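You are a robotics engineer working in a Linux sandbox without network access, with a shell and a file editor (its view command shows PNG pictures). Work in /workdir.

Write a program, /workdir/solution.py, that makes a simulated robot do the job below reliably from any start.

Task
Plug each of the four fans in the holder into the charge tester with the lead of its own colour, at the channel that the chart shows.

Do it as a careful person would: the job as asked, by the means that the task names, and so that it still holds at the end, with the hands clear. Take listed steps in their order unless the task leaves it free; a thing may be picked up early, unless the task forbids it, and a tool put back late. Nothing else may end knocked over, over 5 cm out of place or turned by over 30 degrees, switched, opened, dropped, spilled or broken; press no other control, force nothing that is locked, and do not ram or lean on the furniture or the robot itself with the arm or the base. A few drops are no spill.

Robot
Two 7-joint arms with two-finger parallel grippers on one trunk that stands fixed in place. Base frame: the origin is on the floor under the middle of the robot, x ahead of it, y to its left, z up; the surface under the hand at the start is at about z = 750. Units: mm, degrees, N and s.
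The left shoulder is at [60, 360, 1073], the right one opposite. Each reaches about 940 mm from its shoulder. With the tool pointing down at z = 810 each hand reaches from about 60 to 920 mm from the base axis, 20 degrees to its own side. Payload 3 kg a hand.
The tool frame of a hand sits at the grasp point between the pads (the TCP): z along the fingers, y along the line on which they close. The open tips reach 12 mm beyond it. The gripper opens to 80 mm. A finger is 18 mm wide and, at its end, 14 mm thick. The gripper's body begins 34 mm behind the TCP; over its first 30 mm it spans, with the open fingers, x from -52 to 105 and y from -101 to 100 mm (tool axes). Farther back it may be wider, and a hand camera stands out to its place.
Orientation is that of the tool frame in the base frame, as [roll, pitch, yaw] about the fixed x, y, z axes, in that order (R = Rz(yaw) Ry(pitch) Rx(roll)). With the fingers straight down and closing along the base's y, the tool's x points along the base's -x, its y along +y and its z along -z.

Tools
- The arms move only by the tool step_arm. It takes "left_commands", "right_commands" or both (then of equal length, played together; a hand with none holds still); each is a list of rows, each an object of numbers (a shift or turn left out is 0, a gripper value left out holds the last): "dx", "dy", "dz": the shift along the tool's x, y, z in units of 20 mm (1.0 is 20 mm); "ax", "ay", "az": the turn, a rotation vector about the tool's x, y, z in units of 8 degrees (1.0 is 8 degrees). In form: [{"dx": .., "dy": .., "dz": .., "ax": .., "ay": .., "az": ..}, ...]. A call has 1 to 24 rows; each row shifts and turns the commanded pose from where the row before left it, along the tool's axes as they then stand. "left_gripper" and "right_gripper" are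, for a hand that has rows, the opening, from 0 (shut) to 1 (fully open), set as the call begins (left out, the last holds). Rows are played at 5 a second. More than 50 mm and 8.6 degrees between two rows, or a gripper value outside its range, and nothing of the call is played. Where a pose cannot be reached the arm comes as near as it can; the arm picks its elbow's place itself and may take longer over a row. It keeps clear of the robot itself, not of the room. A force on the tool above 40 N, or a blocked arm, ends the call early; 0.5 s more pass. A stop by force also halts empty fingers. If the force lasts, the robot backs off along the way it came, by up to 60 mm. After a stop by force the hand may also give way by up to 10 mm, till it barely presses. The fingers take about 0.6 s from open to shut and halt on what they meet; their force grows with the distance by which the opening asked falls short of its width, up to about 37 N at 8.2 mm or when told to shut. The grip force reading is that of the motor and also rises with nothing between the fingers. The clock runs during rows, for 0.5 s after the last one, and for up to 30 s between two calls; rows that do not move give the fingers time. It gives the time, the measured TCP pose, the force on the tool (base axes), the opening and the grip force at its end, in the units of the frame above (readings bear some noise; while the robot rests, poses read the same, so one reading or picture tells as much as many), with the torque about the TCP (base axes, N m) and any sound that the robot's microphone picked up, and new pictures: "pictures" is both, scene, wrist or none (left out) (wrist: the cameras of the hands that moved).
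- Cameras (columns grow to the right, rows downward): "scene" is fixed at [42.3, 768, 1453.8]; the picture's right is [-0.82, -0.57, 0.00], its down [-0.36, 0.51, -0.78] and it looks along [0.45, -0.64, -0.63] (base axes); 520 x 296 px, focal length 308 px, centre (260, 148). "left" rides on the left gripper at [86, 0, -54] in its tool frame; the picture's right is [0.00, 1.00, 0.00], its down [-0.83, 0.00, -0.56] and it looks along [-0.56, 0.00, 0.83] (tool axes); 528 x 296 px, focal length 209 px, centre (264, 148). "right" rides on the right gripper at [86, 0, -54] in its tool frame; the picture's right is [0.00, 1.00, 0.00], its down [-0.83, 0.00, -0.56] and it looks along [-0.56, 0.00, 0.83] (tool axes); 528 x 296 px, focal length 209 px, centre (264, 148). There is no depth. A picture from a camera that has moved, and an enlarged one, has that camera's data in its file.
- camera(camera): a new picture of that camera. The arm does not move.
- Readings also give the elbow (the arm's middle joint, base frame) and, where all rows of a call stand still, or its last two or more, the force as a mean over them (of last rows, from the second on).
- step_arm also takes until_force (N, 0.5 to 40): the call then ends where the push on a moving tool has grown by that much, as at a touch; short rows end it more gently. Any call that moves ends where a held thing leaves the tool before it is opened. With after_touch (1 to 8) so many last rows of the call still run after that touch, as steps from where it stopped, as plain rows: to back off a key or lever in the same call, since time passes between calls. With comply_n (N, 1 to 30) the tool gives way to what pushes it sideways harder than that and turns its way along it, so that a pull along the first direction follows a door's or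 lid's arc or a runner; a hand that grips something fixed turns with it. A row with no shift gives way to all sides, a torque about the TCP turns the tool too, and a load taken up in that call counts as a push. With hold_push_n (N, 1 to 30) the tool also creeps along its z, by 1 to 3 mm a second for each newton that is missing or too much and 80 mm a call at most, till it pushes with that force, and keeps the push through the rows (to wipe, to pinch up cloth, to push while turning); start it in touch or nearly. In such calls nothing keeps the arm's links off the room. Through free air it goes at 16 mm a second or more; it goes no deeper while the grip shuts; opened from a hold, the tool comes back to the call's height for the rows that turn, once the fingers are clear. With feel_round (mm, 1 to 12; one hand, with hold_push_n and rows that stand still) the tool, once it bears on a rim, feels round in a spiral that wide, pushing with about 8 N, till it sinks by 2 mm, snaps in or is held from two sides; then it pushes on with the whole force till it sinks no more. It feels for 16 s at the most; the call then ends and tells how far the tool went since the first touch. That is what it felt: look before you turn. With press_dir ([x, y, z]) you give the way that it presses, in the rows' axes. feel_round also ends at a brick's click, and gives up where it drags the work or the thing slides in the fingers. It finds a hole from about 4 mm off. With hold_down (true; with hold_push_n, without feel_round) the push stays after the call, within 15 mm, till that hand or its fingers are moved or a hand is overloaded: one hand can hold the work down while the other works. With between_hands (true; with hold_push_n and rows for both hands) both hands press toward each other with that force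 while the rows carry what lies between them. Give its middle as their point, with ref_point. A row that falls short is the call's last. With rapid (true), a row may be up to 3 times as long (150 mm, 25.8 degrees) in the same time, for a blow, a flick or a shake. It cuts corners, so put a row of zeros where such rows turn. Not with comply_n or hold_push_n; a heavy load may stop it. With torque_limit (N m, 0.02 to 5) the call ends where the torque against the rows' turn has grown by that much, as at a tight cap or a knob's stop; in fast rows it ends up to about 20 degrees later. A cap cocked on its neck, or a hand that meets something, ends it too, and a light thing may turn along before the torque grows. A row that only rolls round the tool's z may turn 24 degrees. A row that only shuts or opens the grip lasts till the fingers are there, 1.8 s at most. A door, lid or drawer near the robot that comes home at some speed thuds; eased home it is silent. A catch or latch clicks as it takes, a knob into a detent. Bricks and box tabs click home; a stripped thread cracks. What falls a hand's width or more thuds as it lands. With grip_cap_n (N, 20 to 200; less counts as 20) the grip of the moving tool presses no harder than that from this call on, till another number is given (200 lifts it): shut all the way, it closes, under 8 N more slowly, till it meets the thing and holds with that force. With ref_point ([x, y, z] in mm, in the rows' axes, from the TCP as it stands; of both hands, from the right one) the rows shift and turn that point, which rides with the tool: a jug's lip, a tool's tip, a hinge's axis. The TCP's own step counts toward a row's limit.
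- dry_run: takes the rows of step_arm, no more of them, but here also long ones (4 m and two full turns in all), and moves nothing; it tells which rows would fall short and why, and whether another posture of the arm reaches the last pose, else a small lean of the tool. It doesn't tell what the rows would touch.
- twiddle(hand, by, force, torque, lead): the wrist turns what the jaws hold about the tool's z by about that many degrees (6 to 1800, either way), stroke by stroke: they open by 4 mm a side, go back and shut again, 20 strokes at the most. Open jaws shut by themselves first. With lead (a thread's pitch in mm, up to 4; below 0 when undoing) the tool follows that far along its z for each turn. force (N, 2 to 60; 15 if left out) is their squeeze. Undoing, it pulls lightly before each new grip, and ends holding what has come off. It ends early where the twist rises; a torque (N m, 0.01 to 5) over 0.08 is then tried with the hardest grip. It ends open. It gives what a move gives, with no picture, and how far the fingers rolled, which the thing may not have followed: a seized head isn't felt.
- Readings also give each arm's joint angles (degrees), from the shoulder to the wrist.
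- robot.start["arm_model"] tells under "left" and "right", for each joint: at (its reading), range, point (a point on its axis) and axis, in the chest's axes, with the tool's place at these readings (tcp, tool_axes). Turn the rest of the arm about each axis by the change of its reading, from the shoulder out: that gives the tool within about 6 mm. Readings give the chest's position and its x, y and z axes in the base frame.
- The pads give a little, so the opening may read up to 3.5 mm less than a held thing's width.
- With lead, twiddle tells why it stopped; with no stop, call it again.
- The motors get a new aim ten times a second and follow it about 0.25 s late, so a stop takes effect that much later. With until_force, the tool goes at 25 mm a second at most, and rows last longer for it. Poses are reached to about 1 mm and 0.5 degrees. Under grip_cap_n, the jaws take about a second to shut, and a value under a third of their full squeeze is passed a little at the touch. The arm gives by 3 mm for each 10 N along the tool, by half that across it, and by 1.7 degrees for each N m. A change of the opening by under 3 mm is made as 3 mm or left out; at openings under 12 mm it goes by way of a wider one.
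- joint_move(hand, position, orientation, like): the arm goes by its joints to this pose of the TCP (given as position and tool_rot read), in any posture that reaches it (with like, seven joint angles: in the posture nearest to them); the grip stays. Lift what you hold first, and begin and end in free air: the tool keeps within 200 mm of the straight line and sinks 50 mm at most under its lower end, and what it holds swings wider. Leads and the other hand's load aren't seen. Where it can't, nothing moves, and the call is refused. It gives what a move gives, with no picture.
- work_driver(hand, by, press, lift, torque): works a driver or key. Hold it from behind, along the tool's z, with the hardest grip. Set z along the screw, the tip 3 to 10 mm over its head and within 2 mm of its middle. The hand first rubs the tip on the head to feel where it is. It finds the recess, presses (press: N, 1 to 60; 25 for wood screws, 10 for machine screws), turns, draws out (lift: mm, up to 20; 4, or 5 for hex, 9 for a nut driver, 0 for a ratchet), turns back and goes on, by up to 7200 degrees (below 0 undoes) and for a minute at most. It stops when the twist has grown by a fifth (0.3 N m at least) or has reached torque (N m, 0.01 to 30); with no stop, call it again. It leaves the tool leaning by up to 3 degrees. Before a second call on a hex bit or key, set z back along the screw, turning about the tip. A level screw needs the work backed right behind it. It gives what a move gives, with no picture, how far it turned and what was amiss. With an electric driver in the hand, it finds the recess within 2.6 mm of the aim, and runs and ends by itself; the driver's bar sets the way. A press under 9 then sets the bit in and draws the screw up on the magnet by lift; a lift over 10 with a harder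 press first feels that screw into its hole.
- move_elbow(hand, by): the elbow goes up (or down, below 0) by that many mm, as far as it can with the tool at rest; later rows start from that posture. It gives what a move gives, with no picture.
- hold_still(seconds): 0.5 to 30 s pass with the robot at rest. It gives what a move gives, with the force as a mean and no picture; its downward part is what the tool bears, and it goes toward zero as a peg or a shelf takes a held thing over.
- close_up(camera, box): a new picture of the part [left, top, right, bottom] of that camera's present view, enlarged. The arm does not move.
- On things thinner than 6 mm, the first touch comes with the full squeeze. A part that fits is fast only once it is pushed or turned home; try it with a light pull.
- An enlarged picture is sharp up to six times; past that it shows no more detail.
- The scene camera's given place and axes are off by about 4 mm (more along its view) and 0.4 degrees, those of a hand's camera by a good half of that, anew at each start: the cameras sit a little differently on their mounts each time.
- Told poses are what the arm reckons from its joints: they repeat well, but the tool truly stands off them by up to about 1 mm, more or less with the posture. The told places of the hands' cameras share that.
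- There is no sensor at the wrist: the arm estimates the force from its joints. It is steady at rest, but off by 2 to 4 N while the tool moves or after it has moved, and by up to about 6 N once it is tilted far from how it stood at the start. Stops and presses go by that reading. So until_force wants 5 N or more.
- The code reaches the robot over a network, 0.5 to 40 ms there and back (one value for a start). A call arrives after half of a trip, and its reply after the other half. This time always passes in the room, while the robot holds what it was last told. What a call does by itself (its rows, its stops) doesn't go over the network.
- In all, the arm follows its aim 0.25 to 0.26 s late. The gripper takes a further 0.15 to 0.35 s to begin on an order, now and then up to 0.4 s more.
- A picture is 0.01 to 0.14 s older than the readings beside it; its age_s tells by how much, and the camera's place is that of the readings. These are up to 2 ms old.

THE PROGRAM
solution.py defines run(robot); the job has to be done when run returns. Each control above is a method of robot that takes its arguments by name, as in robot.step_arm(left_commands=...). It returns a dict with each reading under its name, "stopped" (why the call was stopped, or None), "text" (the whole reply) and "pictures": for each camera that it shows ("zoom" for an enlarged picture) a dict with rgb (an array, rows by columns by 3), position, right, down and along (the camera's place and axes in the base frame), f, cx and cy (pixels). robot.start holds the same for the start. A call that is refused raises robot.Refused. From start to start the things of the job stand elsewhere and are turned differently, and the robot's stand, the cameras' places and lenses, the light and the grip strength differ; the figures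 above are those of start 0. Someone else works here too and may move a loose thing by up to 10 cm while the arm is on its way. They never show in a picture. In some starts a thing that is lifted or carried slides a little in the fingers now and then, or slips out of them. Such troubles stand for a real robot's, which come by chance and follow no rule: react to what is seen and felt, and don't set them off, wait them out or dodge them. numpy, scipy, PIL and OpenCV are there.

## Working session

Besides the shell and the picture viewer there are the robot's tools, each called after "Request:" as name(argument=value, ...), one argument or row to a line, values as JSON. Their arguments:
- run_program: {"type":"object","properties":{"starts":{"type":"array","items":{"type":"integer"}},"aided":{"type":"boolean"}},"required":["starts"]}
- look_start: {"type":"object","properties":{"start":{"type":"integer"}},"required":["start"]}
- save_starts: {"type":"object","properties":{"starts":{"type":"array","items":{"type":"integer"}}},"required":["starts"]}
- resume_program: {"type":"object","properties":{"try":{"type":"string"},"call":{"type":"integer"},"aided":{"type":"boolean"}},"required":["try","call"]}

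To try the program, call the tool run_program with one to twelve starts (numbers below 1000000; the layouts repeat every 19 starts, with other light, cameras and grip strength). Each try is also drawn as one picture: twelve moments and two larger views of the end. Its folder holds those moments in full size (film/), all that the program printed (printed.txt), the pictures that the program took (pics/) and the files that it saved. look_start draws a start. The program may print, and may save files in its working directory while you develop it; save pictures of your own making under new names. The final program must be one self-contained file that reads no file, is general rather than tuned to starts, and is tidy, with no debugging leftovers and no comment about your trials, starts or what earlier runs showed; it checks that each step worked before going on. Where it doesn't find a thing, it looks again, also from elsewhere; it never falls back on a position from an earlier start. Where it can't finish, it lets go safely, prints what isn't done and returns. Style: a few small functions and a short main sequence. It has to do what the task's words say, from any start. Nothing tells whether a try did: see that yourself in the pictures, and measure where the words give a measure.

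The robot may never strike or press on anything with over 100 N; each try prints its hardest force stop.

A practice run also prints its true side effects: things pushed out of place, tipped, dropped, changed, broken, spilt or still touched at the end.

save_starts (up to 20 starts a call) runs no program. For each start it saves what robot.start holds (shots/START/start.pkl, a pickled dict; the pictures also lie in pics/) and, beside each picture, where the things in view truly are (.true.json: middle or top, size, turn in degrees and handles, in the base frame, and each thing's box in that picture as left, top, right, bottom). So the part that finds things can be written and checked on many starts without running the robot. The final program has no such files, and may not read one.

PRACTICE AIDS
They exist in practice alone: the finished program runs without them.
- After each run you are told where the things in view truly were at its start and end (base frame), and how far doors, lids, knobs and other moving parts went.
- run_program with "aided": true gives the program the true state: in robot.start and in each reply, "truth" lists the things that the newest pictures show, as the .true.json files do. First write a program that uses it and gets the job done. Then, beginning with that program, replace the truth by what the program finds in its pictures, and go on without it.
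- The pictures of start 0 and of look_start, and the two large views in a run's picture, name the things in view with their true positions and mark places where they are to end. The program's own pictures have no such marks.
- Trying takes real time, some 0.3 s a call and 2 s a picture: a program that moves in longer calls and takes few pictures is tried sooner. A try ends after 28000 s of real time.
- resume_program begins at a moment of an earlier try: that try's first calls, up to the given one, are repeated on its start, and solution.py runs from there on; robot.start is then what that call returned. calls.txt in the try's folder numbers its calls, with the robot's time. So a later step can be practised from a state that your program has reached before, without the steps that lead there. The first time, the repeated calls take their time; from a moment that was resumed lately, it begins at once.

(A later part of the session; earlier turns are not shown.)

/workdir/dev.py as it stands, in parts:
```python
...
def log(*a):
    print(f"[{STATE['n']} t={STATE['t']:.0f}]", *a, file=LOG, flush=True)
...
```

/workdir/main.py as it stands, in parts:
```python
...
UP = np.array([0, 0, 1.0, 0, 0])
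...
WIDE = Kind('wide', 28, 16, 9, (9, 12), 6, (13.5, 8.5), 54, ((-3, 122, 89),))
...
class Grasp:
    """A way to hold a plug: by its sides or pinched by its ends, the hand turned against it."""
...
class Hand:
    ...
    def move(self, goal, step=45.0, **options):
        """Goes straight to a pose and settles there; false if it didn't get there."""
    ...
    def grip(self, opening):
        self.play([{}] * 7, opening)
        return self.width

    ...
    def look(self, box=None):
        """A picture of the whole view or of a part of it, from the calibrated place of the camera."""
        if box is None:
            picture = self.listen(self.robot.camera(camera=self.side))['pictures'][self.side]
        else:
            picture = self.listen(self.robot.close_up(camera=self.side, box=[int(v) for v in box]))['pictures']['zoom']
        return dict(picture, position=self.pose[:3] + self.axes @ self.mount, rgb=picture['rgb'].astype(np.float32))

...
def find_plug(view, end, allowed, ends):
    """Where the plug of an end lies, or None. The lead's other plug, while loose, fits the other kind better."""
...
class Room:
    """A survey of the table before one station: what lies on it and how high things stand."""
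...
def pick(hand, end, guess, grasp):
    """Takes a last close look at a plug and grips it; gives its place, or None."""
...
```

```bash
cd /workdir && sed -n 720,1200p main.py
```

```text
def station_front(ends, kind):
    sockets = [end.socket for end in ends if end.kind is kind]
    return Place(np.mean([socket.point for socket in sockets], 0), sockets[0].heading)


class Room:
    """A survey of the table before one station: what lies on it and how high things stand."""

    def __init__(self, hand, ends, kind, left=0.0):
        self.hand, self.ends = hand, ends
        front, left = station_front(ends, kind), left + 50 * hand.outward
        hand.swing(pose_at(front, -80, 205, -28, left))
        hand.align(pose_at(front, -80, 205, -28, left), opening=0)
        pictures = [hand.look(), hand.look([104, 30, 424, 210])]
        self.view = TopView(pictures, np.r_[front.at(-130, left)[:2], TABLE + 4], 220, 340, 1)
        self.heights = np.zeros(self.view.shown.shape)
        for kind in (SMALL, WIDE):
            for back, half, height in kind.blocks:
                self.raise_box(self.heights, station_front(ends, kind), back, 180, half, height)
        fans, tester = (station_front(ends, kind) for kind in (SMALL, WIDE))
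        between = Place((fans.point + tester.point) / 2, fans.heading)
        self.raise_box(self.heights, between, 0, 180, np.linalg.norm(fans.point - between.point), 20)
        self.add_bulky_things()

    def raise_box(self, heights, place, back, front, half, height):
        ahead, left = place.offsets(self.view.points)
        np.maximum(heights, height * ((ahead > back) & (ahead < front) & (abs(left) < half)), out=heights)

    def add_bulky_things(self):
        """Finds the table's outline, and counts whatever is broad and stands on it as in the way."""
        unlike = self.view.covered | ~self.view.shown
        broad = sum((part for part in blobs(opened(unlike, 23, 23)) if part.sum() > 2500), np.zeros_like(unlike))
        beyond = cv2.morphologyEx(broad.astype(np.uint8), cv2.MORPH_CLOSE, np.ones((1, 241), np.uint8))
        bare, outline = opened(~unlike & (beyond == 0), 5, 5), np.zeros_like(beyond)
        for part in blobs(grown(bare, 13))[:1]:
            cv2.fillConvexPoly(outline, cv2.convexHull(cv2.findNonZero(bare * part)), 1)
        upright = cv2.dilate(outline, np.ones((121, 1), np.uint8), anchor=(0, 120)) > 0
        bulky = opened(broad & self.view.shown & upright & ~grown(self.heights > 0, 41), 23, 23)
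        self.table = upright & (self.heights == 0) & ~grown(bulky, 25)
        self.heights = np.maximum(self.heights, 70.0 * bulky)

    def with_plugs(self, more):
        """The heights of things when some more ends are in their sockets."""
        heights = self.heights.copy()
        for end in [end for end in self.ends if end.plugged] + more:
            self.raise_box(heights, end.socket, -end.kind.length - 20, 0, end.kind.width / 2 + 4, SOCKET_HEIGHT + 5)
        return heights.astype(np.float32)

    def admits(self, pose, opening, heights):
        """Whether the hand can come down to a pose."""
        points = pose[:3] + underside(opening) @ tool_axes(pose).T
        below = self.view.value(heights, points)[0]
        body = underside(opening)[:, 2] < -30
        return not np.any(((below > 0) | body) & (points[:, 2] < TABLE + below + 2))

    def clutter(self, place, colour, opening):
        """How much of other leads lies between the fingers or where they come down, in square cm."""
        points = place.at(*np.mgrid[-10:10, -opening / 2 - 12:opening / 2 + 12])
        return self.view.value(self.view.others(colour), points).sum() / 100

    def grasps(self, plug, end, heights, pinch):
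        """The grasps of one sort for which there is room round a plug, the handiest first."""
        if pinch:
            ways = product((-90, 90, -270, 270), (0, -8, 8, -16, 16), (-15, 15, -25, 25, 30, -35, -45))
        else:
            ways = ((turn, 0, -tilt if turn else tilt) for turn in (0, -180, 180) for tilt in (end.kind.tilt, 15, 25))
        found = []
        for turn, skew, tilt in ways:
            grasp = Grasp(pinch, turn + skew, tilt)
            pose = grasp_pose(plug, end.kind, grasp)
            handy = abs(pose[3]) <= 100 if pinch else -200 < self.hand.outward * pose[3] < 150
            if handy and self.admits(pose, opening_for(end.kind, grasp), heights):
                cost = abs(tilt) + 2 * abs(skew) + 40 * (abs(turn) == 180) + 25 * end.misses.count(grasp)
                found.append((cost + 100 * (not self.hand.reaches(pose + HOVER * UP)), grasp))
        return [grasp for _, grasp in sorted(found, key=lambda item: item[0])]

    def grasp_for(self, plug, end, pinch):
        """The handiest grasp of one sort that the arm can carry out, or None."""
        for grasp in self.grasps(plug, end, self.with_plugs([]), pinch)[:12]:
            pose = grasp_pose(plug, end.kind, grasp)
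            onward = [] if pinch else [pose + 40 * UP, home_pose(end, grasp)]
            if self.hand.can_follow([pose + HOVER * UP, pose] + onward):
                return grasp
        return None

    def footing(self, place, tilt):
        """The cost and the opening with which the fingertips come down on the barest table round a place."""
        def cost(opening):
            half = 10 - EDGE_SHIFT * abs(tilt)
            ahead, left = np.mgrid[-half:half, opening / 2 - 2:opening / 2 + 15]
            points = np.vstack([place.at(ahead, left), place.at(ahead, -left)])
            return opening + 5 * self.view.value(self.view.leads, points).sum()

        return min((cost(opening), opening) for opening in (16, 26, 40, 56))

    def drag(self, end, point):
        """Where to draw a cable from a point, away from the station, and how many seated leads lie across the way."""
        ahead, left = end.socket.offsets(point)
        goal = end.socket.at(np.clip(ahead - 70, -250, -180), left - 50 * self.hand.outward)
        seated = [self.view.shares[other.colour] for other in self.ends if other.plugged and other.kind is end.kind]
        return goal, sum(self.view.value(share, np.linspace(point, goal, 150)).max() for share in seated)

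    def cable_grasp(self, end, near):
        """The pose and opening to take the cable of an end close to a point and the place to draw it to, or None."""
        heights, found = self.with_plugs([]), []
        for place in cable_places(self.view, end.colour, self.table):
            distance = np.linalg.norm((place.point - near)[:2])
            if not 32 < distance < 260 or np.linalg.norm(place.point - end.far_socket.point) < 130:
                continue
            goal, crossed = self.drag(end, place.point)
            distance += 200 * crossed + 100 * sum(np.linalg.norm(place.point - decoy) < 25 for decoy in end.decoys)
            for skew, tilt in product((0, -30, 30, -45, 45, -60, 60), (0, 15, 25, -20)):
                foot = Place(place.point, (place.heading + skew + 90) % 180 - 90)
                pose = standing(foot.at(EDGE_SHIFT * tilt), foot.heading, tilt)
                if self.hand.reaches(pose + HOVER * UP) and self.admits(pose, 56, heights):
                    cost, opening = self.footing(foot, tilt)
                    cost += distance + abs(skew) + abs(tilt) + 100 * self.clutter(foot, end.colour, opening)
                    found.append((cost, pose, opening, goal))
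        for _, pose, opening, goal in sorted(found, key=lambda item: item[0])[:12]:
            if self.hand.can_follow([pose + HOVER * UP, pose]):
                return pose, opening, goal
        return None

    def overlap(self, points, earlier, margin):
        """How far some points are inside the stretch that the lead of an end will cover once it is in."""
        return np.maximum(margin - self.hand.outward * earlier.socket.offsets(points)[1], 0)

    def free_spot(self, end, plugs):
        """A clear place to lay a plug, from which it can be taken by its sides when its turn comes.

        With each try that has failed, the lead is drawn out further, so that it comes to lie flat.
        """
        view, plug = self.view, plugs[end]
        busy = np.maximum(view.others(end.colour), grown(~self.table, 51)).astype(np.float32)
        points = view.points[::8, ::8].reshape(-1, 3)
        cost = view.value(1500 * cv2.blur(busy, (48, 48)) + 800 * cv2.GaussianBlur(busy, (0, 0), 8), points)[0]
        cost += 0.5 * np.linalg.norm(points - plug.point, axis=-1) + np.maximum(end.socket.offsets(points)[0] + 160, 0)
        cost += 2 * np.maximum(300 - np.linalg.norm((points - self.hand.shoulder)[:, :2], axis=-1), 0)
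        spans, span = (np.linalg.norm(where - end.far_socket.point, axis=-1) for where in (points, plug.point))
        cost += 1.5 * np.maximum(min(span + 50 * end.tries, LEAD_SPAN) - spans, 0) + 1000 * (spans > LEAD_SPAN)
        earlier = list(plugs)[:list(plugs).index(end)]
        if earlier:
            cost += 4 * self.overlap(points, earlier[-1], 60)
        anchor = Place(plug.point, bearing(end.far_socket.at(-130) - plug.point)).at(300)
        for other in plugs.values():
            if other is not plug:
                cost += 4 * np.maximum(35 - distance_to_lines(other.point, anchor, points), 0)
                cost += 12 * np.maximum(55 - np.linalg.norm(points - other.point, axis=-1), 0)
        heights = self.with_plugs(earlier)
        for point in points[np.argsort(cost)[:1200]]:
            spot = Place(point, end.unwound(bearing(point - anchor)))
            grasps = self.grasps(Place(point + (12, 0, 0), spot.heading), end, heights, False)
            if self.hand.reaches(np.r_[point + (-10, 0, HOVER + 8), 0, 0]) and any(g.turn == 0 for g in grasps):
                return spot
        return plug


# ---------------------------------------------------------------- handling a plug

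def touch_down(hand, pose):
    """Lowers the hand till it touches, at about a pose, and eases off; false if it met something higher."""
    if not (hand.move(pose + 35 * UP) and hand.align(pose + 10 * UP, step=5, until_force=10)):
        return False
    hand.move(pose - 2 * UP, step=0.8, until_force=5)
    hand.move(hand.pose + 1 * UP)
    return hand.pose[2] < pose[2] + 7.5


def stroke_down(hand, pose, kind):
    """Slides the fingers down a plug's sides, from as high as they find it, so that it lies flat between them
    even where its cable tips it. False if something is in their way."""
    hand.move(pose + 35 * UP)
    for height in (kind.height + 1.5, 0.55 * kind.height):
        if not hand.align(pose + height * UP, step=4, until_force=10):
            break
        if hand.grip(kind.width - 1.5) > kind.width - 0.6 or height < kind.height:
            hand.move(pose - 6 * UP, step=0.8, until_force=18)
        if hand.pose[2] < pose[2] + 0.7 * kind.height:
            return True
        hand.grip(kind.width + 8)
    return False


def holds(hand, kind, grasp):
    if grasp.pinch:
        return kind.length - 3.5 < hand.width < kind.length + kind.tip[0] + 3
    return kind.height - 2 < hand.width < kind.width + 2


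def holds_square(hand, kind):
    return kind.width - 2.2 < hand.width < kind.width + 0.6


def pick(hand, end, guess, grasp):
    """Takes a last close look at a plug and grips it; gives its place, or None."""
    kind = end.kind
    if not hand.move(grasp_pose(guess, kind, grasp) + HOVER * UP, opening=opening_for(kind, grasp)):
        return None
    view = TopView([hand.look_at(guess.point, 1.8)], np.r_[guess.point[:2], TABLE + kind.height / 2], 50, 50, 0.5)
    score, plug = fit_either_way(view, end, guess, np.arange(-12, 13, 2), 14)
    pose = grasp_pose(plug, kind, grasp)
    if score < 0.58:
        end.decoys.append(guess.point)
    elif touch_down(hand, pose) if grasp.pinch else stroke_down(hand, pose, kind):
        hand.grip(0)
        if holds(hand, kind, grasp):
            return plug
        hand.grip(opening_for(kind, grasp))
    return None


def topple(hand, kind, side):
    """Tips over the plug that stands on its edge between the fingers, with an upward sweep of one of them."""
    across = np.r_[side * hand.axes[:, 1], 0, 0]
    start = hand.pose + (hand.grip(kind.width + 26) - kind.height - 1) / 2 * across + 0.4 * kind.width * UP
    if hand.move(start, step=5, until_force=10):
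        hand.move(start + 0.7 * kind.width * (across + 0.7 * UP), step=1, until_force=10)


def lay(hand, end, spot, grasp):
    """Carries the plug in the hand to a spot and lets go of it there."""
    for tilt in (np.clip(grasp.tilt, -25, 25), grasp.tilt / 3, 0):
        pose = grasp_pose(spot, end.kind, Grasp(grasp.pinch, grasp.turn, tilt))
        if hand.reaches(pose + 40 * UP):
            break
    hand.move(np.r_[hand.pose[:2], max(hand.pose[2], pose[2] + 40), hand.pose[3:]], step=15)
    hand.move(np.r_[pose[:2], hand.pose[2], pose[3:]], step=15)
    if not hand.empty():
        touch_down(hand, pose)
    if holds(hand, end.kind, grasp) and hand.width < end.kind.height + 1:
        topple(hand, end.kind, (-1) ** end.tries)
    else:
        hand.grip(opening_for(end.kind, grasp))


def tug(hand, end, pose, opening, goal):
    """Draws a plug that can't be gripped out into the open by its cable."""
    end.moves += 1
    end.misses.clear()
    end.decoys.append(np.r_[pose[:2], TABLE])
    if hand.move(pose + HOVER * UP, opening=opening) and touch_down(hand, pose):
        hand.grip(0)
        if not hand.empty() and hand.move(hand.pose + 15 * UP, step=5, until_force=10):
            hand.move(standing(goal, pose[3], 0) + 15 * UP, step=10, until_force=10)
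        hand.grip(opening)


def carry(hand, end, home):
    """Brings the plug in the hand before its socket.

    On a way back along its own cable it swings wide, or the slack would coil up and twist the lead.
    """
    hand.move(hand.pose + 40 * UP, step=18)
    goal, path = Place(home[:3], end.socket.heading), []
    ahead, left = goal.offsets(hand.pose[:3])
    for out in np.arange(min(70 + 0.55 * hand.outward * left, 215), max(-ahead, 130), -10):
        wide = np.r_[goal.at(-out, 0.85 * left, 5), home[3:]]
        if hand.reaches(wide):
            path.append(wide)
            break
    path += [home - 60 * end.inward + 30 * UP, home - 35 * end.inward + 20 * UP]
    return not hand.reply['stopped'] and all(hand.move(pose, step=18) for pose in path)


def push(hand, end, rows, **options):
    hand.play([{}] * rows, hold_push_n=24, press_dir=(hand.axes.T @ end.inward[:3]).tolist(), **options)


def let_go(hand, end, grasp):
    """Leaves a plug in its socket."""
    hand.grip(opening_for(end.kind, grasp))
    hand.move(hand.pose - 12 * end.inward + 45 * UP, step=12)


def insert(hand, end, plug, grasp):
    """Carries the plug in the hand to its socket and pushes it in; true if it snapped home."""
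    kind, inward = end.kind, end.inward
    home = home_pose(end, grasp) + (hand.pose[2] - grasp_pose(plug, kind, grasp)[2]) * UP
    if not carry(hand, end, home):
        return False
    for spiral in (4, 7):
        if not (holds_square(hand, kind) and hand.move(home - 25 * inward, step=10)):
            return False
        hand.align(home - (kind.tip[0] + 3.5) * inward, step=4, until_force=12)
        hand.sounds.discard('snap')
        hand.move(home + 5 * inward, step=1, until_force=15)
        if 'snap' not in hand.sounds and holds_square(hand, kind):
            push(hand, end, 3, feel_round=spiral)
        if 'snap' not in hand.sounds and holds_square(hand, kind):
            push(hand, end, 8)
        if 'snap' in hand.sounds:
            let_go(hand, end, grasp)
            return True
        hand.move(hand.pose - 20 * inward, step=5)
    return False


def press_home(hand, end):
    """Grips a plug in its socket and pushes it fully home; false if the fingers find none there."""
    grasp = Grasp(False, 0, end.kind.tilt)
    pose = home_pose(end, grasp) - 2 * end.inward + 2 * UP
    hand.move(pose - 10 * end.inward + 45 * UP, opening=opening_for(end.kind, grasp))
    hand.move(pose + 20 * UP)
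    hand.move(pose, step=4, until_force=6)
    there = hand.grip(0) > end.kind.width - 2.2
    if holds_square(hand, end.kind):
        push(hand, end, 8)
    let_go(hand, end, grasp)
    return there


def handle(room, plugs, end, grasp, relocate):
    """Picks up the plug of an end and puts it in its socket or, failing that or if told so, on a free spot."""
    hand = room.hand
    plug = pick(hand, end, plugs[end], grasp)
    if plug is None:
        end.misses.append(grasp)
        return
    for other in room.ends:
        del other.decoys[:-2]
    end.moves += relocate
    end.tries += not relocate
    end.plugged = not relocate and holds_square(hand, end.kind) and insert(hand, end, plug, grasp)
    if not end.plugged and not hand.empty():
        lay(hand, end, room.free_spot(end, plugs), grasp)


def in_the_way(room, plugs, end):
    """Whether a plug has to be moved before the others go in, or else be buried or walled in by them."""
    plug, first = plugs[end], next(iter(plugs))
    heights = room.with_plugs([other for other in plugs if other is not end])
    walled_in = not any(room.grasps(plug, end, heights, pinch) for pinch in (False, True))
    buried = end is not first and room.overlap(plug.point, first, 35) > 0
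    return walled_in and end.moves < 4 or buried and end.moves < 2


def next_move(room, plugs):
    """What is best done next with some plugs, as a function that does it, or None."""
    options = []
    for rank, (end, plug) in enumerate(plugs.items()):
        urgent = in_the_way(room, plugs, end)
        cost = rank / 2 - 12 if urgent else 3 * rank
        options.append((cost + 5 + 1.5 * end.moves, end, None, True))
        for pinch in (False, True):
            opening = opening_for(end.kind, Grasp(pinch, 0, 0))
            clutter = room.clutter(Place(plug.point, plug.heading + 90 * pinch), end.colour, opening)
            wear = end.tries + pinch * (1 + 1.5 * end.moves) + 2 * sum(miss.pinch == pinch for miss in end.misses)
            options.append((cost + 1.5 * clutter + wear, end, pinch, pinch or urgent and rank > 0))
    for _, end, pinch, relocate in sorted(options, key=lambda option: option[0]):
        if pinch is None and (hold := room.cable_grasp(end, plugs[end].point)):
            return partial(tug, room.hand, end, *hold)
        if pinch is not None and (grasp := room.grasp_for(plugs[end], end, pinch)):
            return partial(handle, room, plugs, end, grasp, relocate)
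    return None


def survey(hand, kind, ends, loose):
    """Looks for some loose plugs, from other places too if need be, and gives the next move or None.

    If none of them shows, a tug at a cable may bring one to light.
    """
    for left in (0, -120, 120, 0):
        room = Room(hand, ends, kind, left)
        plugs = {end: plug for end in loose if (plug := find_plug(room.view, end, room.table, ends))}
        if move := next_move(room, plugs):
            return move
    for end in loose:
        if end.moves < 6 and (hold := room.cable_grasp(end, end.socket.point)):
            del end.decoys[:-2]
            return partial(tug, hand, end, *hold)
    return None


def plug_in(hand, kind, ends):
    """Plugs in the loose ends of one kind, those nearest the other station first, unless a plug pops out."""
    mine = sorted((end for end in ends if end.kind is kind), key=lambda end: end.socket.point[1] * hand.outward)
    for _ in range(30):
        loose = [end for end in mine if not end.plugged]
        move = loose and 'pop' not in hand.sounds and survey(hand, kind, ends, loose)
        if not move:
            break
        move()
    hand.stow()


def press_all(hand, kind, ends):
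    """Makes sure of the plugs of one kind: leads that were moved later may have tugged at them."""
    hand.swing(pose_at(station_front(ends, kind), -40, 110, 0))
    for end in ends:
        if end.kind is kind and end.plugged:
            end.plugged = press_home(hand, end)
    hand.stow()


def plan_ends(left, right):
    """Finds the sockets and reads the chart; gives the eight ends of the four leads."""
    left.stow()
    channels, _ = find_sockets(right, WIDE)
    chart = find_chart(right, channels[0])
    right.stow()
    fans, tones = find_sockets(left, SMALL)
    ends = []
    for colour, fan in zip(name_colours(tones, TONES), fans):
        channel = channels[chart[colour] - 1]
        ends += [End(colour, SMALL, fan, channel), End(colour, WIDE, channel, fan)]
    return ends


def connect(left, right, ends):
    """Plugs in all ends, and goes over them again until a last check finds each one home."""
    for _ in range(5):
        plug_in(left, SMALL, ends)
        plug_in(right, WIDE, ends)
        left.sounds.clear()
        press_all(right, WIDE, ends)
        press_all(left, SMALL, ends)
        if all(end.plugged for end in ends) and 'pop' not in left.sounds:
            return
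        for end in ends:
            end.moves = 0


def run(robot):
    sounds, ends = set(), []
    left, right = Hand(robot, 'left', sounds), Hand(robot, 'right', sounds)
    try:
        left.calibrate()
        right.calibrate()
        ends = plan_ends(left, right)
        connect(left, right, ends)
    except (Stuck, robot.Refused) as trouble:
        print(f'Stopped early: {trouble}.')
        for hand in (left, right):
            hand.grip(40)
            hand.stow()
    if not ends:
        print('Not done: none of the fans is plugged in.')
    for end in ends:
        if not end.plugged:
            print(f'Not done: the {end.kind.name} {end.colour} plug is not in its socket.')
```

```bash
cd /workdir && ls runs | tail -8 && ls runs/041* | head -20 && cat exp.py && cat mk.py && sed -n 1,140p dev.py
```

```text
035_start3019
035_start3020
036_start3012
037_start3012
038_start3012
039_start3012
040_start3012
041_start3012
P.pkl
calls.txt
film
film.png
log.txt
pics
printed.txt
solution.py

def experiment(left, right, ends):
    hand = right
    room = Room(hand, ends, WIDE)
    hand.grip(40)
    for tilt in (27, 29, 31, 33, 35):
        pose = standing(np.array([400, -330.]), 10, tilt)
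        pose = standing(np.array([390, -290.]), 10, tilt)
        ok = hand.can_follow([pose + HOVER * UP, pose])
        if ok:
            hand.move(pose + HOVER * UP); touch_down(hand, pose)
            log('RESULT', tilt, 'dz', hand.pose[2] - pose[2] - 1); hand.move(pose + HOVER * UP)
        else: log('RESULT', tilt, 'unreachable')
    room = Room(hand, ends, WIDE)
    end = next(e for e in ends if e.kind is WIDE and e.colour == 'black')
    plug = find_plug(room.view, end, room.table, ends)
    for tilt in (25, 27, 29, 30, 31):
        for skew in (0, -8, -16):
            g = Grasp(True, 90 + skew, tilt); pose = grasp_pose(plug, WIDE, g)
            log('RESULT', tilt, skew, room.admits(pose, opening_for(WIDE, g), room.with_plugs([])), hand.can_follow([pose + HOVER * UP, pose]))
    g = Grasp(True, 82, 29)
    p = pick(hand, end, plug, g)
    log('RESULT pick', p, hand.width, hand.pose)
    if p: lay(hand, end, room.free_spot(end, {end: plug}), g)
    Room(hand, ends, WIDE)
# mk.py [run start call] [maxpicks]: builds solution.py; exp.py is appended if EXP=1
import sys,re,os
a=sys.argv[1:];R=None
if len(a)>=3:
    L=open(f'runs/{a[0]}_start{a[1]}/log.txt').read();R=dict(mounts={},sockets={},plugged=[])
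    num=lambda s:[float(x) for x in re.findall(r'-?[\d.]+',s)]
    for m in re.finditer(r'mount (\w+) (.*)',L): R['mounts'][m[1]]=num(m[2])
    for m in re.finditer(r'\] socket (\w+ \w+) P\((.*?)\)',L): R['sockets'][m[1]]=num(m[2])
    R['plugged']=re.findall(r'\] already (\w+ \w+)',L)
    for m in re.finditer(r'\[(\d+) t=\d+\] (?:> insert \(\w+, (\w+ \w+)|< insert (True))',L):
        if int(m[1])>int(a[2]): break
        if m[2]: cur=m[2]
        else: R['plugged'].append(cur)
    R['plugged']=[p for p in R['plugged'] if p not in os.environ.get('UNPLUG','')]
    print(R['plugged']);a=a[3:]
if os.environ.get('SOCK'):
    X0,yw=map(float,os.environ['SOCK'].split(','));R=dict(mounts=None,sockets={},plugged=[])
    for i,c in enumerate(('white','pink','purple','black')):
        R['sockets']['small '+c]=[X0,yw-76*i,796.5,0];R['sockets']['wide '+c]=[X0,yw-305-54*dict(white=2,pink=4,purple=1,black=3)[c],796.5,0]
    R['plugged']=[k for k in R['sockets'] if any(p in k for p in os.environ.get('PLUGGED','small').split(','))];print(R['plugged'])
s=open('main.py').read()+f'\nRESUME = {R}\nMAXPICKS = {a[0] if a else 30}\n'+(open('exp.py').read() if os.environ.get('EXP') else '')+open('dev.py').read()
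open('solution.py','w').write(s);os.system('python3 -c "import solution" && rm -f log.txt')


# ================================================================ development logging
import pickle, re, time, traceback
np.set_printoptions(precision=1, suppress=True, linewidth=220)
LOG = open('log.txt', 'w'); PICS = {}; TRUTH = {}; STATE = dict(n=0, t=0); DATA = []
def log(*a):
    print(f"[{STATE['n']} t={STATE['t']:.0f}]", *a, file=LOG, flush=True)
class Proxy:
    def __init__(self, robot):
        self._r = robot; self.Refused = robot.Refused; self.start = robot.start
        for t in robot.start.get('truth') or []: TRUTH[t['name']] = t
    def __getattr__(self, name):
        f = getattr(self._r, name)
        def call(**k):
            r = f(**k); STATE['n'] += 1; STATE['t'] = r.get('t', STATE['t'])
            for t in r.get('truth') or []: TRUTH[t['name']] = t
            heard = re.findall(r'heard: [^\n]*', r.get('text', ''))
            if name in ('step_arm', 'joint_move'):
                s = k.get('hand') or ('left' if 'left_commands' in k else 'right')
                opts = {a: b for a, b in k.items() if not a.endswith('commands') and a != 'press_dir'}
                log('   .', name[0], s[0], len(k.get(s + '_commands', [])), np.array(r[s + '_position']), np.array(r[s + '_tool_rot']).round(), 'w', r[s + '_grip_width'],
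                    'F', np.array(r[s + '_force']), 'q', np.array(r[s + '_joint angles']).round().astype(int), opts or '', (r['stopped'] or '')[:150], heard or '')
            elif name == 'dry_run' and 'every row' not in r['text']: log('   dry', r['text'][:200])
            if heard: log('HEARD', heard)
            return r
        return call
def true_plug(end):
    t = TRUTH.get(f'{end.kind.name} {end.colour} plug')
    if t is None: return None
    h = wrapped(t['yaw'] + 90)
    return Place(Place(np.array(t['centre'], float), h).at(-end.kind.tip[0] / 2), h), t
def err(plug, end):
    tp = true_plug(end)
    if tp is None or plug is None: return f'{plug} truth {tp and tp[1]}'
    p, t = tp
    return f"at {plug.point} h {plug.heading:.0f} err {((plug.point - p.point) @ turned(p.heading))[:2]} {wrapped(plug.heading - p.heading):.1f} z {t['foot_top_z']} tilt {t['tilt']}"
def brief(x):
    if isinstance(x, End): return f'{x.kind.name} {x.colour}'
    if isinstance(x, Place): return f'P({x.point} {x.heading:.0f})'
    if isinstance(x, Kind): return x.name
    if isinstance(x, Hand): return x.side
    if isinstance(x, (list, tuple)): return '(' + ', '.join(map(brief, x)) + ')'
    if isinstance(x, (Room, TopView, dict)): return '~'
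    return str(x)
def trace(name):
    f = globals().get(name)
    if f is None: return
    def g(*a, **k):
        log('>', name, brief(a), k or ''); r = f(*a, **k); log('<', name, brief(r)); return r
    globals()[name] = g
for _n in 'pick lay insert tug touch_down find_sockets find_chart press_home topple plug_in'.split(): trace(_n)
_pick = pick
def pick(*a):
    if STATE.get('picks', 0) >= MAXPICKS: raise RuntimeError('dev abort')
    r = _pick(*a); STATE['miss'] = 0 if r else STATE.get('miss', 0) + 1; STATE['picks'] = STATE.get('picks', 0) + 1
    if STATE['miss'] >= 7: raise RuntimeError('dev abort')
    return r
_look = Hand.look
def look(self, box=None):
    p = _look(self, box); key = f"{STATE['n']}{self.side[0]}"
    PICS[key] = dict(p, rgb=p['rgb'].astype(np.uint8), truth=dict(TRUTH), pose=self.pose.copy()); log('   pic', key, box and np.round(box)); return p
Hand.look = look
_cal = Hand.calibrate
def cal(self):
    if RESUME and RESUME['mounts']: self.mount = np.array(RESUME['mounts'][self.side])
    else: _cal(self)
    log('mount', self.side, self.mount.round(2).tolist())
Hand.calibrate = cal
_find_plug = find_plug
def find_plug(view, end, *a):
    r = _find_plug(view, end, *a); log('  find', brief(end), err(r, end)); return r
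_fit = fit_either_way
def fit_either_way(view, end, *a):
    r = _fit(view, end, *a)
    if view.step < 0.9: log('  fit %.2f' % r[0], err(r[1], end))
    return r
_plug_in0 = plug_in
def plug_in(hand, kind, ends):
    if RESUME and all(e.plugged for e in ends if e.kind is kind): return
    _plug_in0(hand, kind, ends)
def in_hand(hand, end, grasp):
    if not TRUTH: return
    hand.look([176, 170, 352, 268]); tp = true_plug(end)
    if tp:
        t = tp[1]; log('INHAND', 'rel', (np.array(t['centre']) - hand.pose[:3]) @ turned(end.socket.heading), 'yaw', t['yaw'], 'tilt', t['tilt'], 'h', t['foot_top_z'][1] - t['foot_top_z'][0], 'hand tilt %.0f' % hand.pose[4], 'w', hand.width)
_carry = carry
def carry(hand, end, home):
    r = _carry(hand, end, home); in_hand(hand, end, None); return r
_plan = plan_ends
def plan_ends(*a):
    if RESUME:
        S = {k: Place(np.array(v[:3]), v[3]) for k, v in RESUME['sockets'].items()}
        ends = [End(c, k, S[f'{k.name} {c}'], S[f'{o.name} {c}'], f'{k.name} {c}' in RESUME['plugged']) for c in TONES for k, o in ((SMALL, WIDE), (WIDE, SMALL))]
        for e in ends:
            if e.plugged: log('already', brief(e))
        if 'experiment' in globals():
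            experiment(*a, ends); raise RuntimeError('dev abort')
    else: ends = _plan(*a)
    STATE['ends'] = ends
    w = TRUTH.get('white test fan')
    for e in ends:
        if w:
            X0, yw = w['centre'][0] - 88, w['centre'][1]
            y = yw - 76 * ['white', 'pink', 'purple', 'black'].index(e.colour) if e.kind is SMALL else yw - 305 - 54 * dict(white=2, pink=4, purple=1, black=3)[e.colour]
            log('socket', brief(e), brief(e.socket), 'err', e.socket.point - (X0, y, 796.5))
        else: log('socket', brief(e), brief(e.socket))
    return ends
_run = run
def run(robot):
    t0 = time.process_time()
    try: _run(Proxy(robot))
    except Exception:
        log(traceback.format_exc()); print('dev abort' if 'dev abort' in traceback.format_exc()[-30:] else traceback.format_exc()[-600:])
    log('cpu', time.process_time() - t0)
    pickle.dump(PICS, open('P.pkl', 'wb'))
```

```bash
cd /workdir && grep -n -v "   \. \|   pic\|   dry" runs/041_start3012/log.txt | sed -n 1,140p | cut -c1-200
```

```text
3:[2 t=751] mount left [85.37, -0.02, -50.81]
6:[4 t=754] mount right [85.37, 0.67, -54.8]
7:[4 t=754] already small white
8:[4 t=754] already wide white
9:[4 t=754] already small pink
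10:[4 t=754] already wide pink
11:[4 t=754] already small purple
12:[4 t=754] already wide purple
13:[4 t=754] already small black
14:[4 t=754] socket small white P([510.  290.  796.5] 0) err [1. 0. 0.]
15:[4 t=754] socket wide white P([ 510.  -123.   796.5] 0) err [1. 0. 0.]
16:[4 t=754] socket small pink P([510.  214.  796.5] 0) err [1. 0. 0.]
17:[4 t=754] socket wide pink P([ 510.  -231.   796.5] 0) err [1. 0. 0.]
18:[4 t=754] socket small purple P([510.  138.  796.5] 0) err [1. 0. 0.]
19:[4 t=754] socket wide purple P([510.  -69.  796.5] 0) err [1. 0. 0.]
20:[4 t=754] socket small black P([510.   62.  796.5] 0) err [1. 0. 0.]
21:[4 t=754] socket wide black P([ 510.  -177.   796.5] 0) err [1. 0. 0.]
22:[4 t=754] > plug_in (right, wide, (small white, wide white, small pink, wide pink, small purple, wide purple, small black, wide black)) 
28:[9 t=757]   find wide black at [393. 116. 754.] h 41 err [-319.6   -6.5] 114.0 z [750.0, 766.0] tilt 90
29:[10 t=757] > pick (right, wide black, P([393. 116. 754.] 41), Grasp(pinch=False, turn=0, tilt=6)) 
32:[12 t=762]   fit 0.79 at [386.  119.  754.5] h 53 err [-324.5  -12.4] 126.0 z [750.0, 766.0] tilt 90
42:[21 t=783] < pick None
49:[27 t=789]   find wide black None truth {'name': 'wide black plug', 'centre': [494.0, -192.0, 758.0], 'size': [16.0, 9.0, 37.0], 'yaw': -162.0, 'tilt': 90, 'foot_top_z': [750.0, 766.0]}
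55:[32 t=795]   find wide black at [ 492. -188.  754.] h -60 err [ 0.1 -0.7] 12.0 z [750.0, 766.0] tilt 90
56:[33 t=795] > tug (right, wide black, [387.  -35.  762.  -82.6   0. ], 40, [317.   15.  796.5]) 
58:[34 t=802] > touch_down (right, [387.  -35.  762.  -82.6   0. ]) 
63:[38 t=809] < touch_down True
68:[42 t=820] < tug None
74:[47 t=825]   find wide black at [ 446. -103.  754.] h -41 err [ 5.8 12.7] -98.0 z [750.0, 766.0] tilt 90
75:[48 t=825] > tug (right, wide black, [339.  -5. 762. -46.   0.], 26, [269.   45.  796.5]) 
77:[49 t=833] > touch_down (right, [339.  -5. 762. -46.   0.]) 
83:[54 t=842] < touch_down True
88:[58 t=852] < tug None
94:[63 t=857]   find wide black at [355. -87. 754.] h 26 err [ 1.5 -5. ] 26.0 z [750.0, 772.0] tilt 97
95:[64 t=857] > pick (right, wide black, P([355. -87. 754.] 26), Grasp(pinch=False, turn=0, tilt=6)) 
98:[66 t=862]   fit 0.72 at [356.5 -83.5 754.5] h 26 err [ 3.  -1.5] 26.0 z [750.0, 772.0] tilt 97
109:[76 t=883] < pick P([356.5 -83.5 754.5] 26)
110:[76 t=883] > lay (right, wide black, P([ 320. -124.  754.] -104), Grasp(pinch=False, turn=0, tilt=6)) 
113:[78 t=889] > touch_down (right, [ 320.8 -120.9  762.9 -104.     6. ]) 
119:[83 t=898] < touch_down True
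120:[83 t=898] > topple (right, wide, -1) 
124:[86 t=905] < topple None
125:[86 t=905] < lay None
132:[92 t=913]   find wide black at [ 317. -132.  754.] h -53 err [ 5.6 -6. ] 128.0 z [750.0, 766.0] tilt 90
133:[93 t=913] > pick (right, wide black, P([ 317. -132.  754.] -53), Grasp(pinch=False, turn=0, tilt=6)) 
136:[95 t=919]   fit 0.80 at [ 316.  -132.5  754.5] h -55 err [ 6.6 -5.5] 126.0 z [750.0, 766.0] tilt 90
146:[104 t=938] < pick P([ 316.  -132.5  754.5] -55)
147:[104 t=938] > lay (right, wide black, P([ 368. -284.  754.] -95), Grasp(pinch=False, turn=0, tilt=6)) 
150:[106 t=943] > touch_down (right, [ 368.3 -280.8  762.9  -95.     6. ]) 
155:[110 t=951] < touch_down True
156:[110 t=951] > topple (right, wide, 1) 
160:[113 t=959] < topple None
161:[113 t=959] < lay None
168:[119 t=966]   find wide black at [ 382. -279.  754.] h -94 err [1.3 2.8] 0.0 z [750.0, 766.0] tilt 90
169:[120 t=966] > pick (right, wide black, P([ 382. -279.  754.] -94), Grasp(pinch=False, turn=0, tilt=6)) 
172:[122 t=973]   fit 0.79 at [ 381.  -276.   754.5] h -98 err [-1.6  1.6] -4.0 z [750.0, 766.0] tilt 90
183:[132 t=993] < pick P([ 381.  -276.   754.5] -98)
184:[132 t=993] > lay (right, wide black, P([ 368. -268.  754.] -92), Grasp(pinch=False, turn=0, tilt=6)) 
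187:[134 t=996] > touch_down (right, [ 368.1 -264.8  762.9  -92.     6. ]) 
193:[139 t=1005] < touch_down True
194:[139 t=1005] > topple (right, wide, -1) 
198:[142 t=1013] < topple None
199:[142 t=1013] < lay None
205:[147 t=1018]   find wide black at [ 365. -272.  754.] h -90 err [3.4 3.4] -38.0 z [750.0, 766.0] tilt 90
206:[148 t=1018] > pick (right, wide black, P([ 365. -272.  754.] -90), Grasp(pinch=False, turn=0, tilt=6)) 
209:[150 t=1025]   fit 0.75 at [ 365.5 -269.   754.5] h -90 err [1.3 5.7] -38.0 z [750.0, 766.0] tilt 90
220:[160 t=1046] < pick P([ 365.5 -269.   754.5] -90)
221:[160 t=1046] > lay (right, wide black, P([ 368. -268.  754.] -92), Grasp(pinch=False, turn=0, tilt=6)) 
224:[162 t=1048] > touch_down (right, [ 368.1 -264.8  762.9  -92.     6. ]) 
230:[167 t=1057] < touch_down True
231:[167 t=1057] > topple (right, wide, 1) 
235:[170 t=1066] < topple None
236:[170 t=1066] < lay None
242:[175 t=1071]   find wide black at [ 381. -269.  754.] h -90 err [2.9 5.6] -43.0 z [750.0, 766.0] tilt 90
243:[176 t=1071] > pick (right, wide black, P([ 381. -269.  754.] -90), Grasp(pinch=False, turn=0, tilt=6)) 
246:[178 t=1078]   fit 0.78 at [ 380.  -269.   754.5] h -94 err [2.2 4.9] -47.0 z [750.0, 766.0] tilt 90
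257:[188 t=1099] < pick P([ 380.  -269.   754.5] -94)
258:[188 t=1099] > lay (right, wide black, P([ 368. -268.  754.] -92), Grasp(pinch=False, turn=0, tilt=6)) 
261:[190 t=1102] > touch_down (right, [ 368.1 -264.8  762.9  -92.     6. ]) 
267:[195 t=1110] < touch_down True
268:[195 t=1110] > topple (right, wide, -1) 
272:[198 t=1118] < topple None
273:[198 t=1118] < lay None
280:[204 t=1125]   find wide black at [ 363. -273.  754.] h -90 err [4.2 3.6] -52.0 z [750.0, 766.0] tilt 90
281:[205 t=1125] > pick (right, wide black, P([ 363. -273.  754.] -90), Grasp(pinch=False, turn=0, tilt=6)) 
284:[207 t=1131]   fit 0.76 at [ 362.5 -271.   754.5] h -94 err [2.6 4.9] -56.0 z [750.0, 766.0] tilt 90
294:[216 t=1150] < pick P([ 362.5 -271.   754.5] -94)
295:[216 t=1150] > lay (right, wide black, P([ 368. -268.  754.] -92), Grasp(pinch=False, turn=0, tilt=6)) 
298:[218 t=1153] > touch_down (right, [ 368.1 -264.8  762.9  -92.     6. ]) 
303:[222 t=1161] < touch_down True
304:[222 t=1161] > topple (right, wide, 1) 
308:[225 t=1169] < topple None
309:[225 t=1169] < lay None
316:[231 t=1176]   find wide black at [ 380. -271.  754.] h -90 err [7.5 1.9] -114.0 z [750.0, 766.0] tilt 90
317:[232 t=1176] > pick (right, wide black, P([ 380. -271.  754.] -90), Grasp(pinch=False, turn=0, tilt=6)) 
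320:[234 t=1182]   fit 0.77 at [ 380.  -267.5  754.5] h -94 err [9.  5.1] -118.0 z [750.0, 766.0] tilt 90
330:[243 t=1201] < pick P([ 380.  -267.5  754.5] -94)
331:[243 t=1201] > lay (right, wide black, P([ 368. -268.  754.] -92), Grasp(pinch=False, turn=0, tilt=6)) 
334:[245 t=1204] > touch_down (right, [ 368.1 -264.8  762.9  -92.     6. ]) 
340:[250 t=1213] < touch_down True
341:[250 t=1213] > topple (right, wide, -1) 
345:[253 t=1220] < topple None
346:[253 t=1220] < lay None
352:[258 t=1226]   find wide black at [ 364. -274.  754.] h -90 err [5.  2.8] -55.0 z [750.0, 766.0] tilt 90
353:[259 t=1226] > pick (right, wide black, P([ 364. -274.  754.] -90), Grasp(pinch=False, turn=0, tilt=6)) 
356:[261 t=1232]   fit 0.76 at [ 364.  -270.5  754.5] h -94 err [3.  5.7] -59.0 z [750.0, 766.0] tilt 90
367:[271 t=1253] < pick P([ 364.  -270.5  754.5] -94)
368:[271 t=1253] > lay (right, wide black, P([ 368. -268.  754.] -92), Grasp(pinch=False, turn=0, tilt=6)) 
371:[273 t=1256] > touch_down (right, [ 368.1 -264.8  762.9  -92.     6. ]) 
377:[278 t=1265] < touch_down True
378:[278 t=1265] > topple (right, wide, 1) 
382:[281 t=1272] < topple None
383:[281 t=1272] < lay None
389:[286 t=1278]   find wide black at [ 378. -272.  754.] h -90 err [8.6 1.2] -119.0 z [750.0, 766.0] tilt 90
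390:[287 t=1278] > tug (right, wide black, [ 373.  -226.   762.   -73.5    0. ], 16, [ 303.  -176.   796.5]) 
392:[288 t=1285] > touch_down (right, [ 373.  -226.   762.   -73.5    0. ]) 
398:[293 t=1294] < touch_down True
403:[297 t=1304] < tug None
409:[302 t=1310]   find wide black at [ 317. -223.  754.] h -71 err [ 8.4 -1.3] -166.0 z [750.0, 766.0] tilt 90
410:[303 t=1310] > pick (right, wide black, P([ 317. -223.  754.] -71), Grasp(pinch=False, turn=0, tilt=15)) 
413:[305 t=1316]   fit 0.74 at [ 317.  -223.5  754.5] h -75 err [ 7.9 -1.3] -170.0 z [750.0, 766.0] tilt 90
422:[313 t=1334] < pick P([ 317.  -223.5  754.5] -75)
423:[313 t=1334] > lay (right, wide black, P([ 368. -292.  754.] -92), Grasp(pinch=False, turn=0, tilt=15)) 
426:[315 t=1338] > touch_down (right, [ 368.2 -286.9  763.9  -92.    15. ]) 
432:[320 t=1347] < touch_down True
433:[320 t=1347] > topple (right, wide, -1) 
437:[323 t=1354] < topple None
438:[323 t=1354] < lay None
444:[328 t=1360]   find wide black at [ 364. -286.  754.] h -94 err [2.6 2.1] -6.0 z [750.0, 766.0] tilt 90
445:[329 t=1360] > pick (right, wide black, P([ 364. -286.  754.] -94), Grasp(pinch=False, turn=0, tilt=6)) 
448:[331 t=1366]   fit 0.76 at [ 364.  -283.   754.5] h -94 err [-0.4  2.2] -6.0 z [750.0, 766.0] tilt 90
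458:[340 t=1386] < pick P([ 364.  -283.   754.5] -94)
459:[340 t=1386] > lay (right, wide black, P([ 368. -276.  754.] -92), Grasp(pinch=False, turn=0, tilt=6)) 
462:[342 t=1389] > touch_down (right, [ 368.1 -272.8  762.9  -92.     6. ]) 
468:[347 t=1398] < touch_down True
469:[347 t=1398] > topple (right, wide, 1) 
473:[350 t=1406] < topple None
474:[350 t=1406] < lay None
481:[356 t=1414]   find wide black at [ 379. -279.  754.] h -90 err [2.7 3.8] -20.0 z [750.0, 766.0] tilt 90
482:[357 t=1414] > tug (right, wide black, [ 363.  -203.   762.   -67.5    0. ], 16, [ 293.  -153.   796.5]) 
```

```bash
cd /workdir && sed -n '375,382p;570,585p' runs/041_start3012/calls.txt | cut -c1-160; wc -l runs/041_start3012/calls.txt; sed -n 183,205p runs/041_start3012/log.txt | cut -c1-220
```

```text
375 741.3 s step_arm
376 744.5 s step_arm
377 746.2 s step_arm
378 747.3 s step_arm
379 749.0 s joint_move
380 751.1 s step_arm
381 751.2 s close_up
382 753.7 s step_arm
570 1102.6 s step_arm
571 1104.5 s step_arm
572 1105.6 s step_arm
573 1109.1 s step_arm
574 1110.2 s step_arm
575 1112.6 s step_arm
576 1114.3 s step_arm
577 1118.2 s step_arm
578 1119.7 s step_arm
579 1122.1 s joint_move
580 1123.7 s step_arm
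581 1124.8 s step_arm
582 1124.8 s camera
583 1124.8 s close_up
584 1127.8 s dry_run
585 1131.3 s step_arm
1702 runs/041_start3012/calls.txt
[132 t=993] < pick P([ 381.  -276.   754.5] -98)
[132 t=993] > lay (right, wide black, P([ 368. -268.  754.] -92), Grasp(pinch=False, turn=0, tilt=6)) 
[133 t=995]    . s r 5 [ 381.2 -273.5  801.6] [180.   6.  82.] w 8.4 F [0.  1.3 0.9] q [-67 -50 106 158  80  45  64]   
[134 t=996]    . s r 4 [ 368.8 -264.6  802.4] [-180.    6.   88.] w 8.4 F [0.9 1.2 1.3] q [-63 -49 105 160  80  44  61]   
[134 t=996] > touch_down (right, [ 368.1 -264.8  762.9  -92.     6. ]) 
[135 t=997]    . s r 3 [ 368.  -264.7  797.8] [-180.    6.   88.] w 8.4 F [ 0.4 -0.1  1. ] q [-64 -49 107 160  81  44  60]   
[136 t=999]    . s r 7 [ 367.3 -264.8  772.9] [180.   6.  88.] w 8.4 F [ 1.2  3.  -0.3] q [-69 -51 114 158  87  42  57] {'until_force': 10}  
[137 t=1000]    . s r 3 [ 368.8 -264.4  773. ] [-180.    6.   88.] w 8.4 F [1.2 2.9 0.1] q [-69 -51 113 157  86  42  58]   
[138 t=1004]    . s r 18 [ 368.6 -264.1  763.2] [-180.    6.   88.] w 8.4 F [-0.7  2.4  0.8] q [-71 -52 116 156  89  42  56] {'until_force': 5} stopped in row 14 (right hand): the force on the tool changed by as much as 
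[139 t=1005]    . s r 3 [ 368.7 -264.1  764.5] [-180.    6.   88.] w 8.4 F [-0.1  2.   0.8] q [-71 -52 116 157  88  42  56]   
[139 t=1005] < touch_down True
[139 t=1005] > topple (right, wide, -1) 
[140 t=1008]    . s r 7 [ 368.7 -264.1  764.5] [-180.    6.   88.] w 42.3 F [-0.1  2.2  0.8] q [-71 -52 116 157  88  42  56] {'right_gripper': 0.525}  
[141 t=1009]    . s r 6 [ 352.5 -264.2  770.8] [180.   6.  88.] w 42.3 F [-0.6 -0.1  2.2] q [-66 -50 114 160  89  41  58] {'until_force': 10}  
[142 t=1013]    . s r 16 [ 341.7 -262.7  779.2] [-180.    6.   88.] w 42.3 F [-0.6  1.5  2.6] q [-63 -48 112 162  87  41  59] {'until_force': 10}  
[142 t=1013] < topple None
[142 t=1013] < lay None
[143 t=1014]    . s r 5 [ 341.2 -263.1  869.6] [-180.    6.   88.] w 42.3 F [1.  1.2 1.2] q [-41 -50  82 167  65  51  71]   
[144 t=1017]    . j r 0 [ 430.1 -200.5 1001.3] [180. -28. 180.] w 42.3 F [0.7 0.2 0.5] q [-65 -25  79 130  28  86  -2] {'hand': 'right', 'position': [430.0, -200.0, 1001.5], 'orientation': [180.0, -28.0, 180.0], 'like': 
[145 t=1018]    . s r 3 [ 430.1 -199.7 1001.5] [-180.  -28.  180.] w 0.0 F [0.2 0.  1.1] q [-65 -24  80 130  27  86  -2] {'right_gripper': 0.0}  
[146 t=1018]    pic 146r None
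[147 t=1018]    pic 147r [104  30 424 210]
[147 t=1018]   find wide black at [ 365. -272.  754.] h -90 err [3.4 3.4] -38.0 z [750.0, 766.0] tilt 90
```

```bash
cd /workdir && cat > exp.py <<'EOF'

def show(hand, end, note):
    hand.look([132, 150, 396, 296]); t = TRUTH['wide black plug']
    log('RESULT', note, t['centre'], 'tilt', t['tilt'], 'z', t['foot_top_z'], 'yaw', t['yaw'], 'hand', hand.pose, 'w', hand.width)

def topple(hand, kind, side):
    end = None
    across = np.r_[side * hand.axes[:, 1], 0, 0]
    show(hand, end, 'before')
    start = hand.pose + (hand.grip(kind.width + 26) - kind.height - 1) / 2 * across + 0.4 * kind.width * UP
    show(hand, end, 'open')
    hand.move(start, step=5, until_force=10)
    show(hand, end, 'start')
    for k in (0.25, 0.5, 0.7, 1.0):
        hand.move(start + k * kind.width * (across + 0.7 * UP * min(1, 0.7 / k)), step=1, until_force=10)
        show(hand, end, f'sweep {k}')
    hand.move(hand.pose + 25 * UP)
    show(hand, end, 'up')

def experiment(left, right, ends):
    hand = right
    end = next(e for e in ends if e.kind is WIDE and e.colour == 'black')
    for k in range(2):
        room = Room(hand, ends, WIDE)
        plug = find_plug(room.view, end, room.table, ends)
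        g = Grasp(False, 0, 6)
        p = pick(hand, end, plug, g)
        end.tries = k
        log('RESULT pick', p, hand.width)
        if p and hand.width < 11:
            topple(hand, WIDE, (-1) ** k)
        elif p:
            hand.grip(24); break
EOF
SOCK=510,290 PLUGGED="small,wide purple,wide white,wide pink" EXP=1 python3 mk.py 30
```

```text
['small white', 'wide white', 'small pink', 'wide pink', 'small purple', 'wide purple', 'small black']
```

Request:
resume_program(
  try="041_start3012",
  call=526,
  aided=true,
)

```text
start 3012: the program ran to its end; ended at 1113 s after 69 calls; force stops 0; side effects: none; picture: runs/042_start3012/film.png
truly, at the start (base frame, mm): white lead middle [444.0, 72.0, 752.0]; wide white plug middle [423.0, -191.0, 754.0], turned 173.0 degrees; pink lead middle [327.0, 4.0, 752.0]; small pink plug middle [319.0, 268.0, 754.0], turned 2.0 degrees; wide pink plug middle [334.0, -263.0, 754.0], turned -178.0 degrees; purple lead middle [446.0, -3.0, 754.0]; wide purple plug middle [445.0, -267.0, 754.0], turned 179.0 degrees; black lead middle [452.0, 56.0, 756.0]; wide black plug middle [484.0, -206.0, 754.0], turned -175.0 degrees; pink test fan middle [598.0, 214.0, 804.0], turned -180.0 degrees; purple test fan middle [598.0, 138.0, 804.0], turned -180.0 degrees; white test fan middle [598.0, 290.0, 804.0], turned -180.0 degrees; black test fan middle [598.0, 62.0, 804.0], turned -180.0 degrees; wiring chart middle [810.0, -23.0, 883.0], turned -91.0 degrees
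truly, at the end (base frame, mm): white lead middle [413.0, 76.0, 771.0]; small white plug middle [500.0, 288.0, 796.0], turned -82.0 degrees; pink lead middle [428.0, -2.0, 787.0]; small pink plug middle [502.0, 214.0, 796.0], turned -89.0 degrees; wide pink plug middle [499.0, -229.0, 797.0], turned -97.0 degrees; purple lead middle [381.0, 15.0, 768.0]; small purple plug middle [502.0, 139.0, 796.0], turned -91.0 degrees; black lead middle [363.0, -37.0, 766.0]; small black plug middle [502.0, 62.0, 796.0], turned -90.0 degrees; wide black plug middle [374.0, -273.0, 758.0], turned -100.0 degrees; red tape gun middle [459.0, 524.0, 779.0], turned 10.0 degrees; white test fan middle [597.0, 290.0, 804.0], turned -180.0 degrees; shipping label middle [680.0, 670.0, 825.0], turned -90.0 degrees; black test fan middle [598.0, 62.0, 804.0], turned -180.0 degrees; pink test fan middle [598.0, 214.0, 804.0], turned -180.0 degrees; label feeder middle [706.0, 670.0, 787.0], turned -90.0 degrees
dev abort
```

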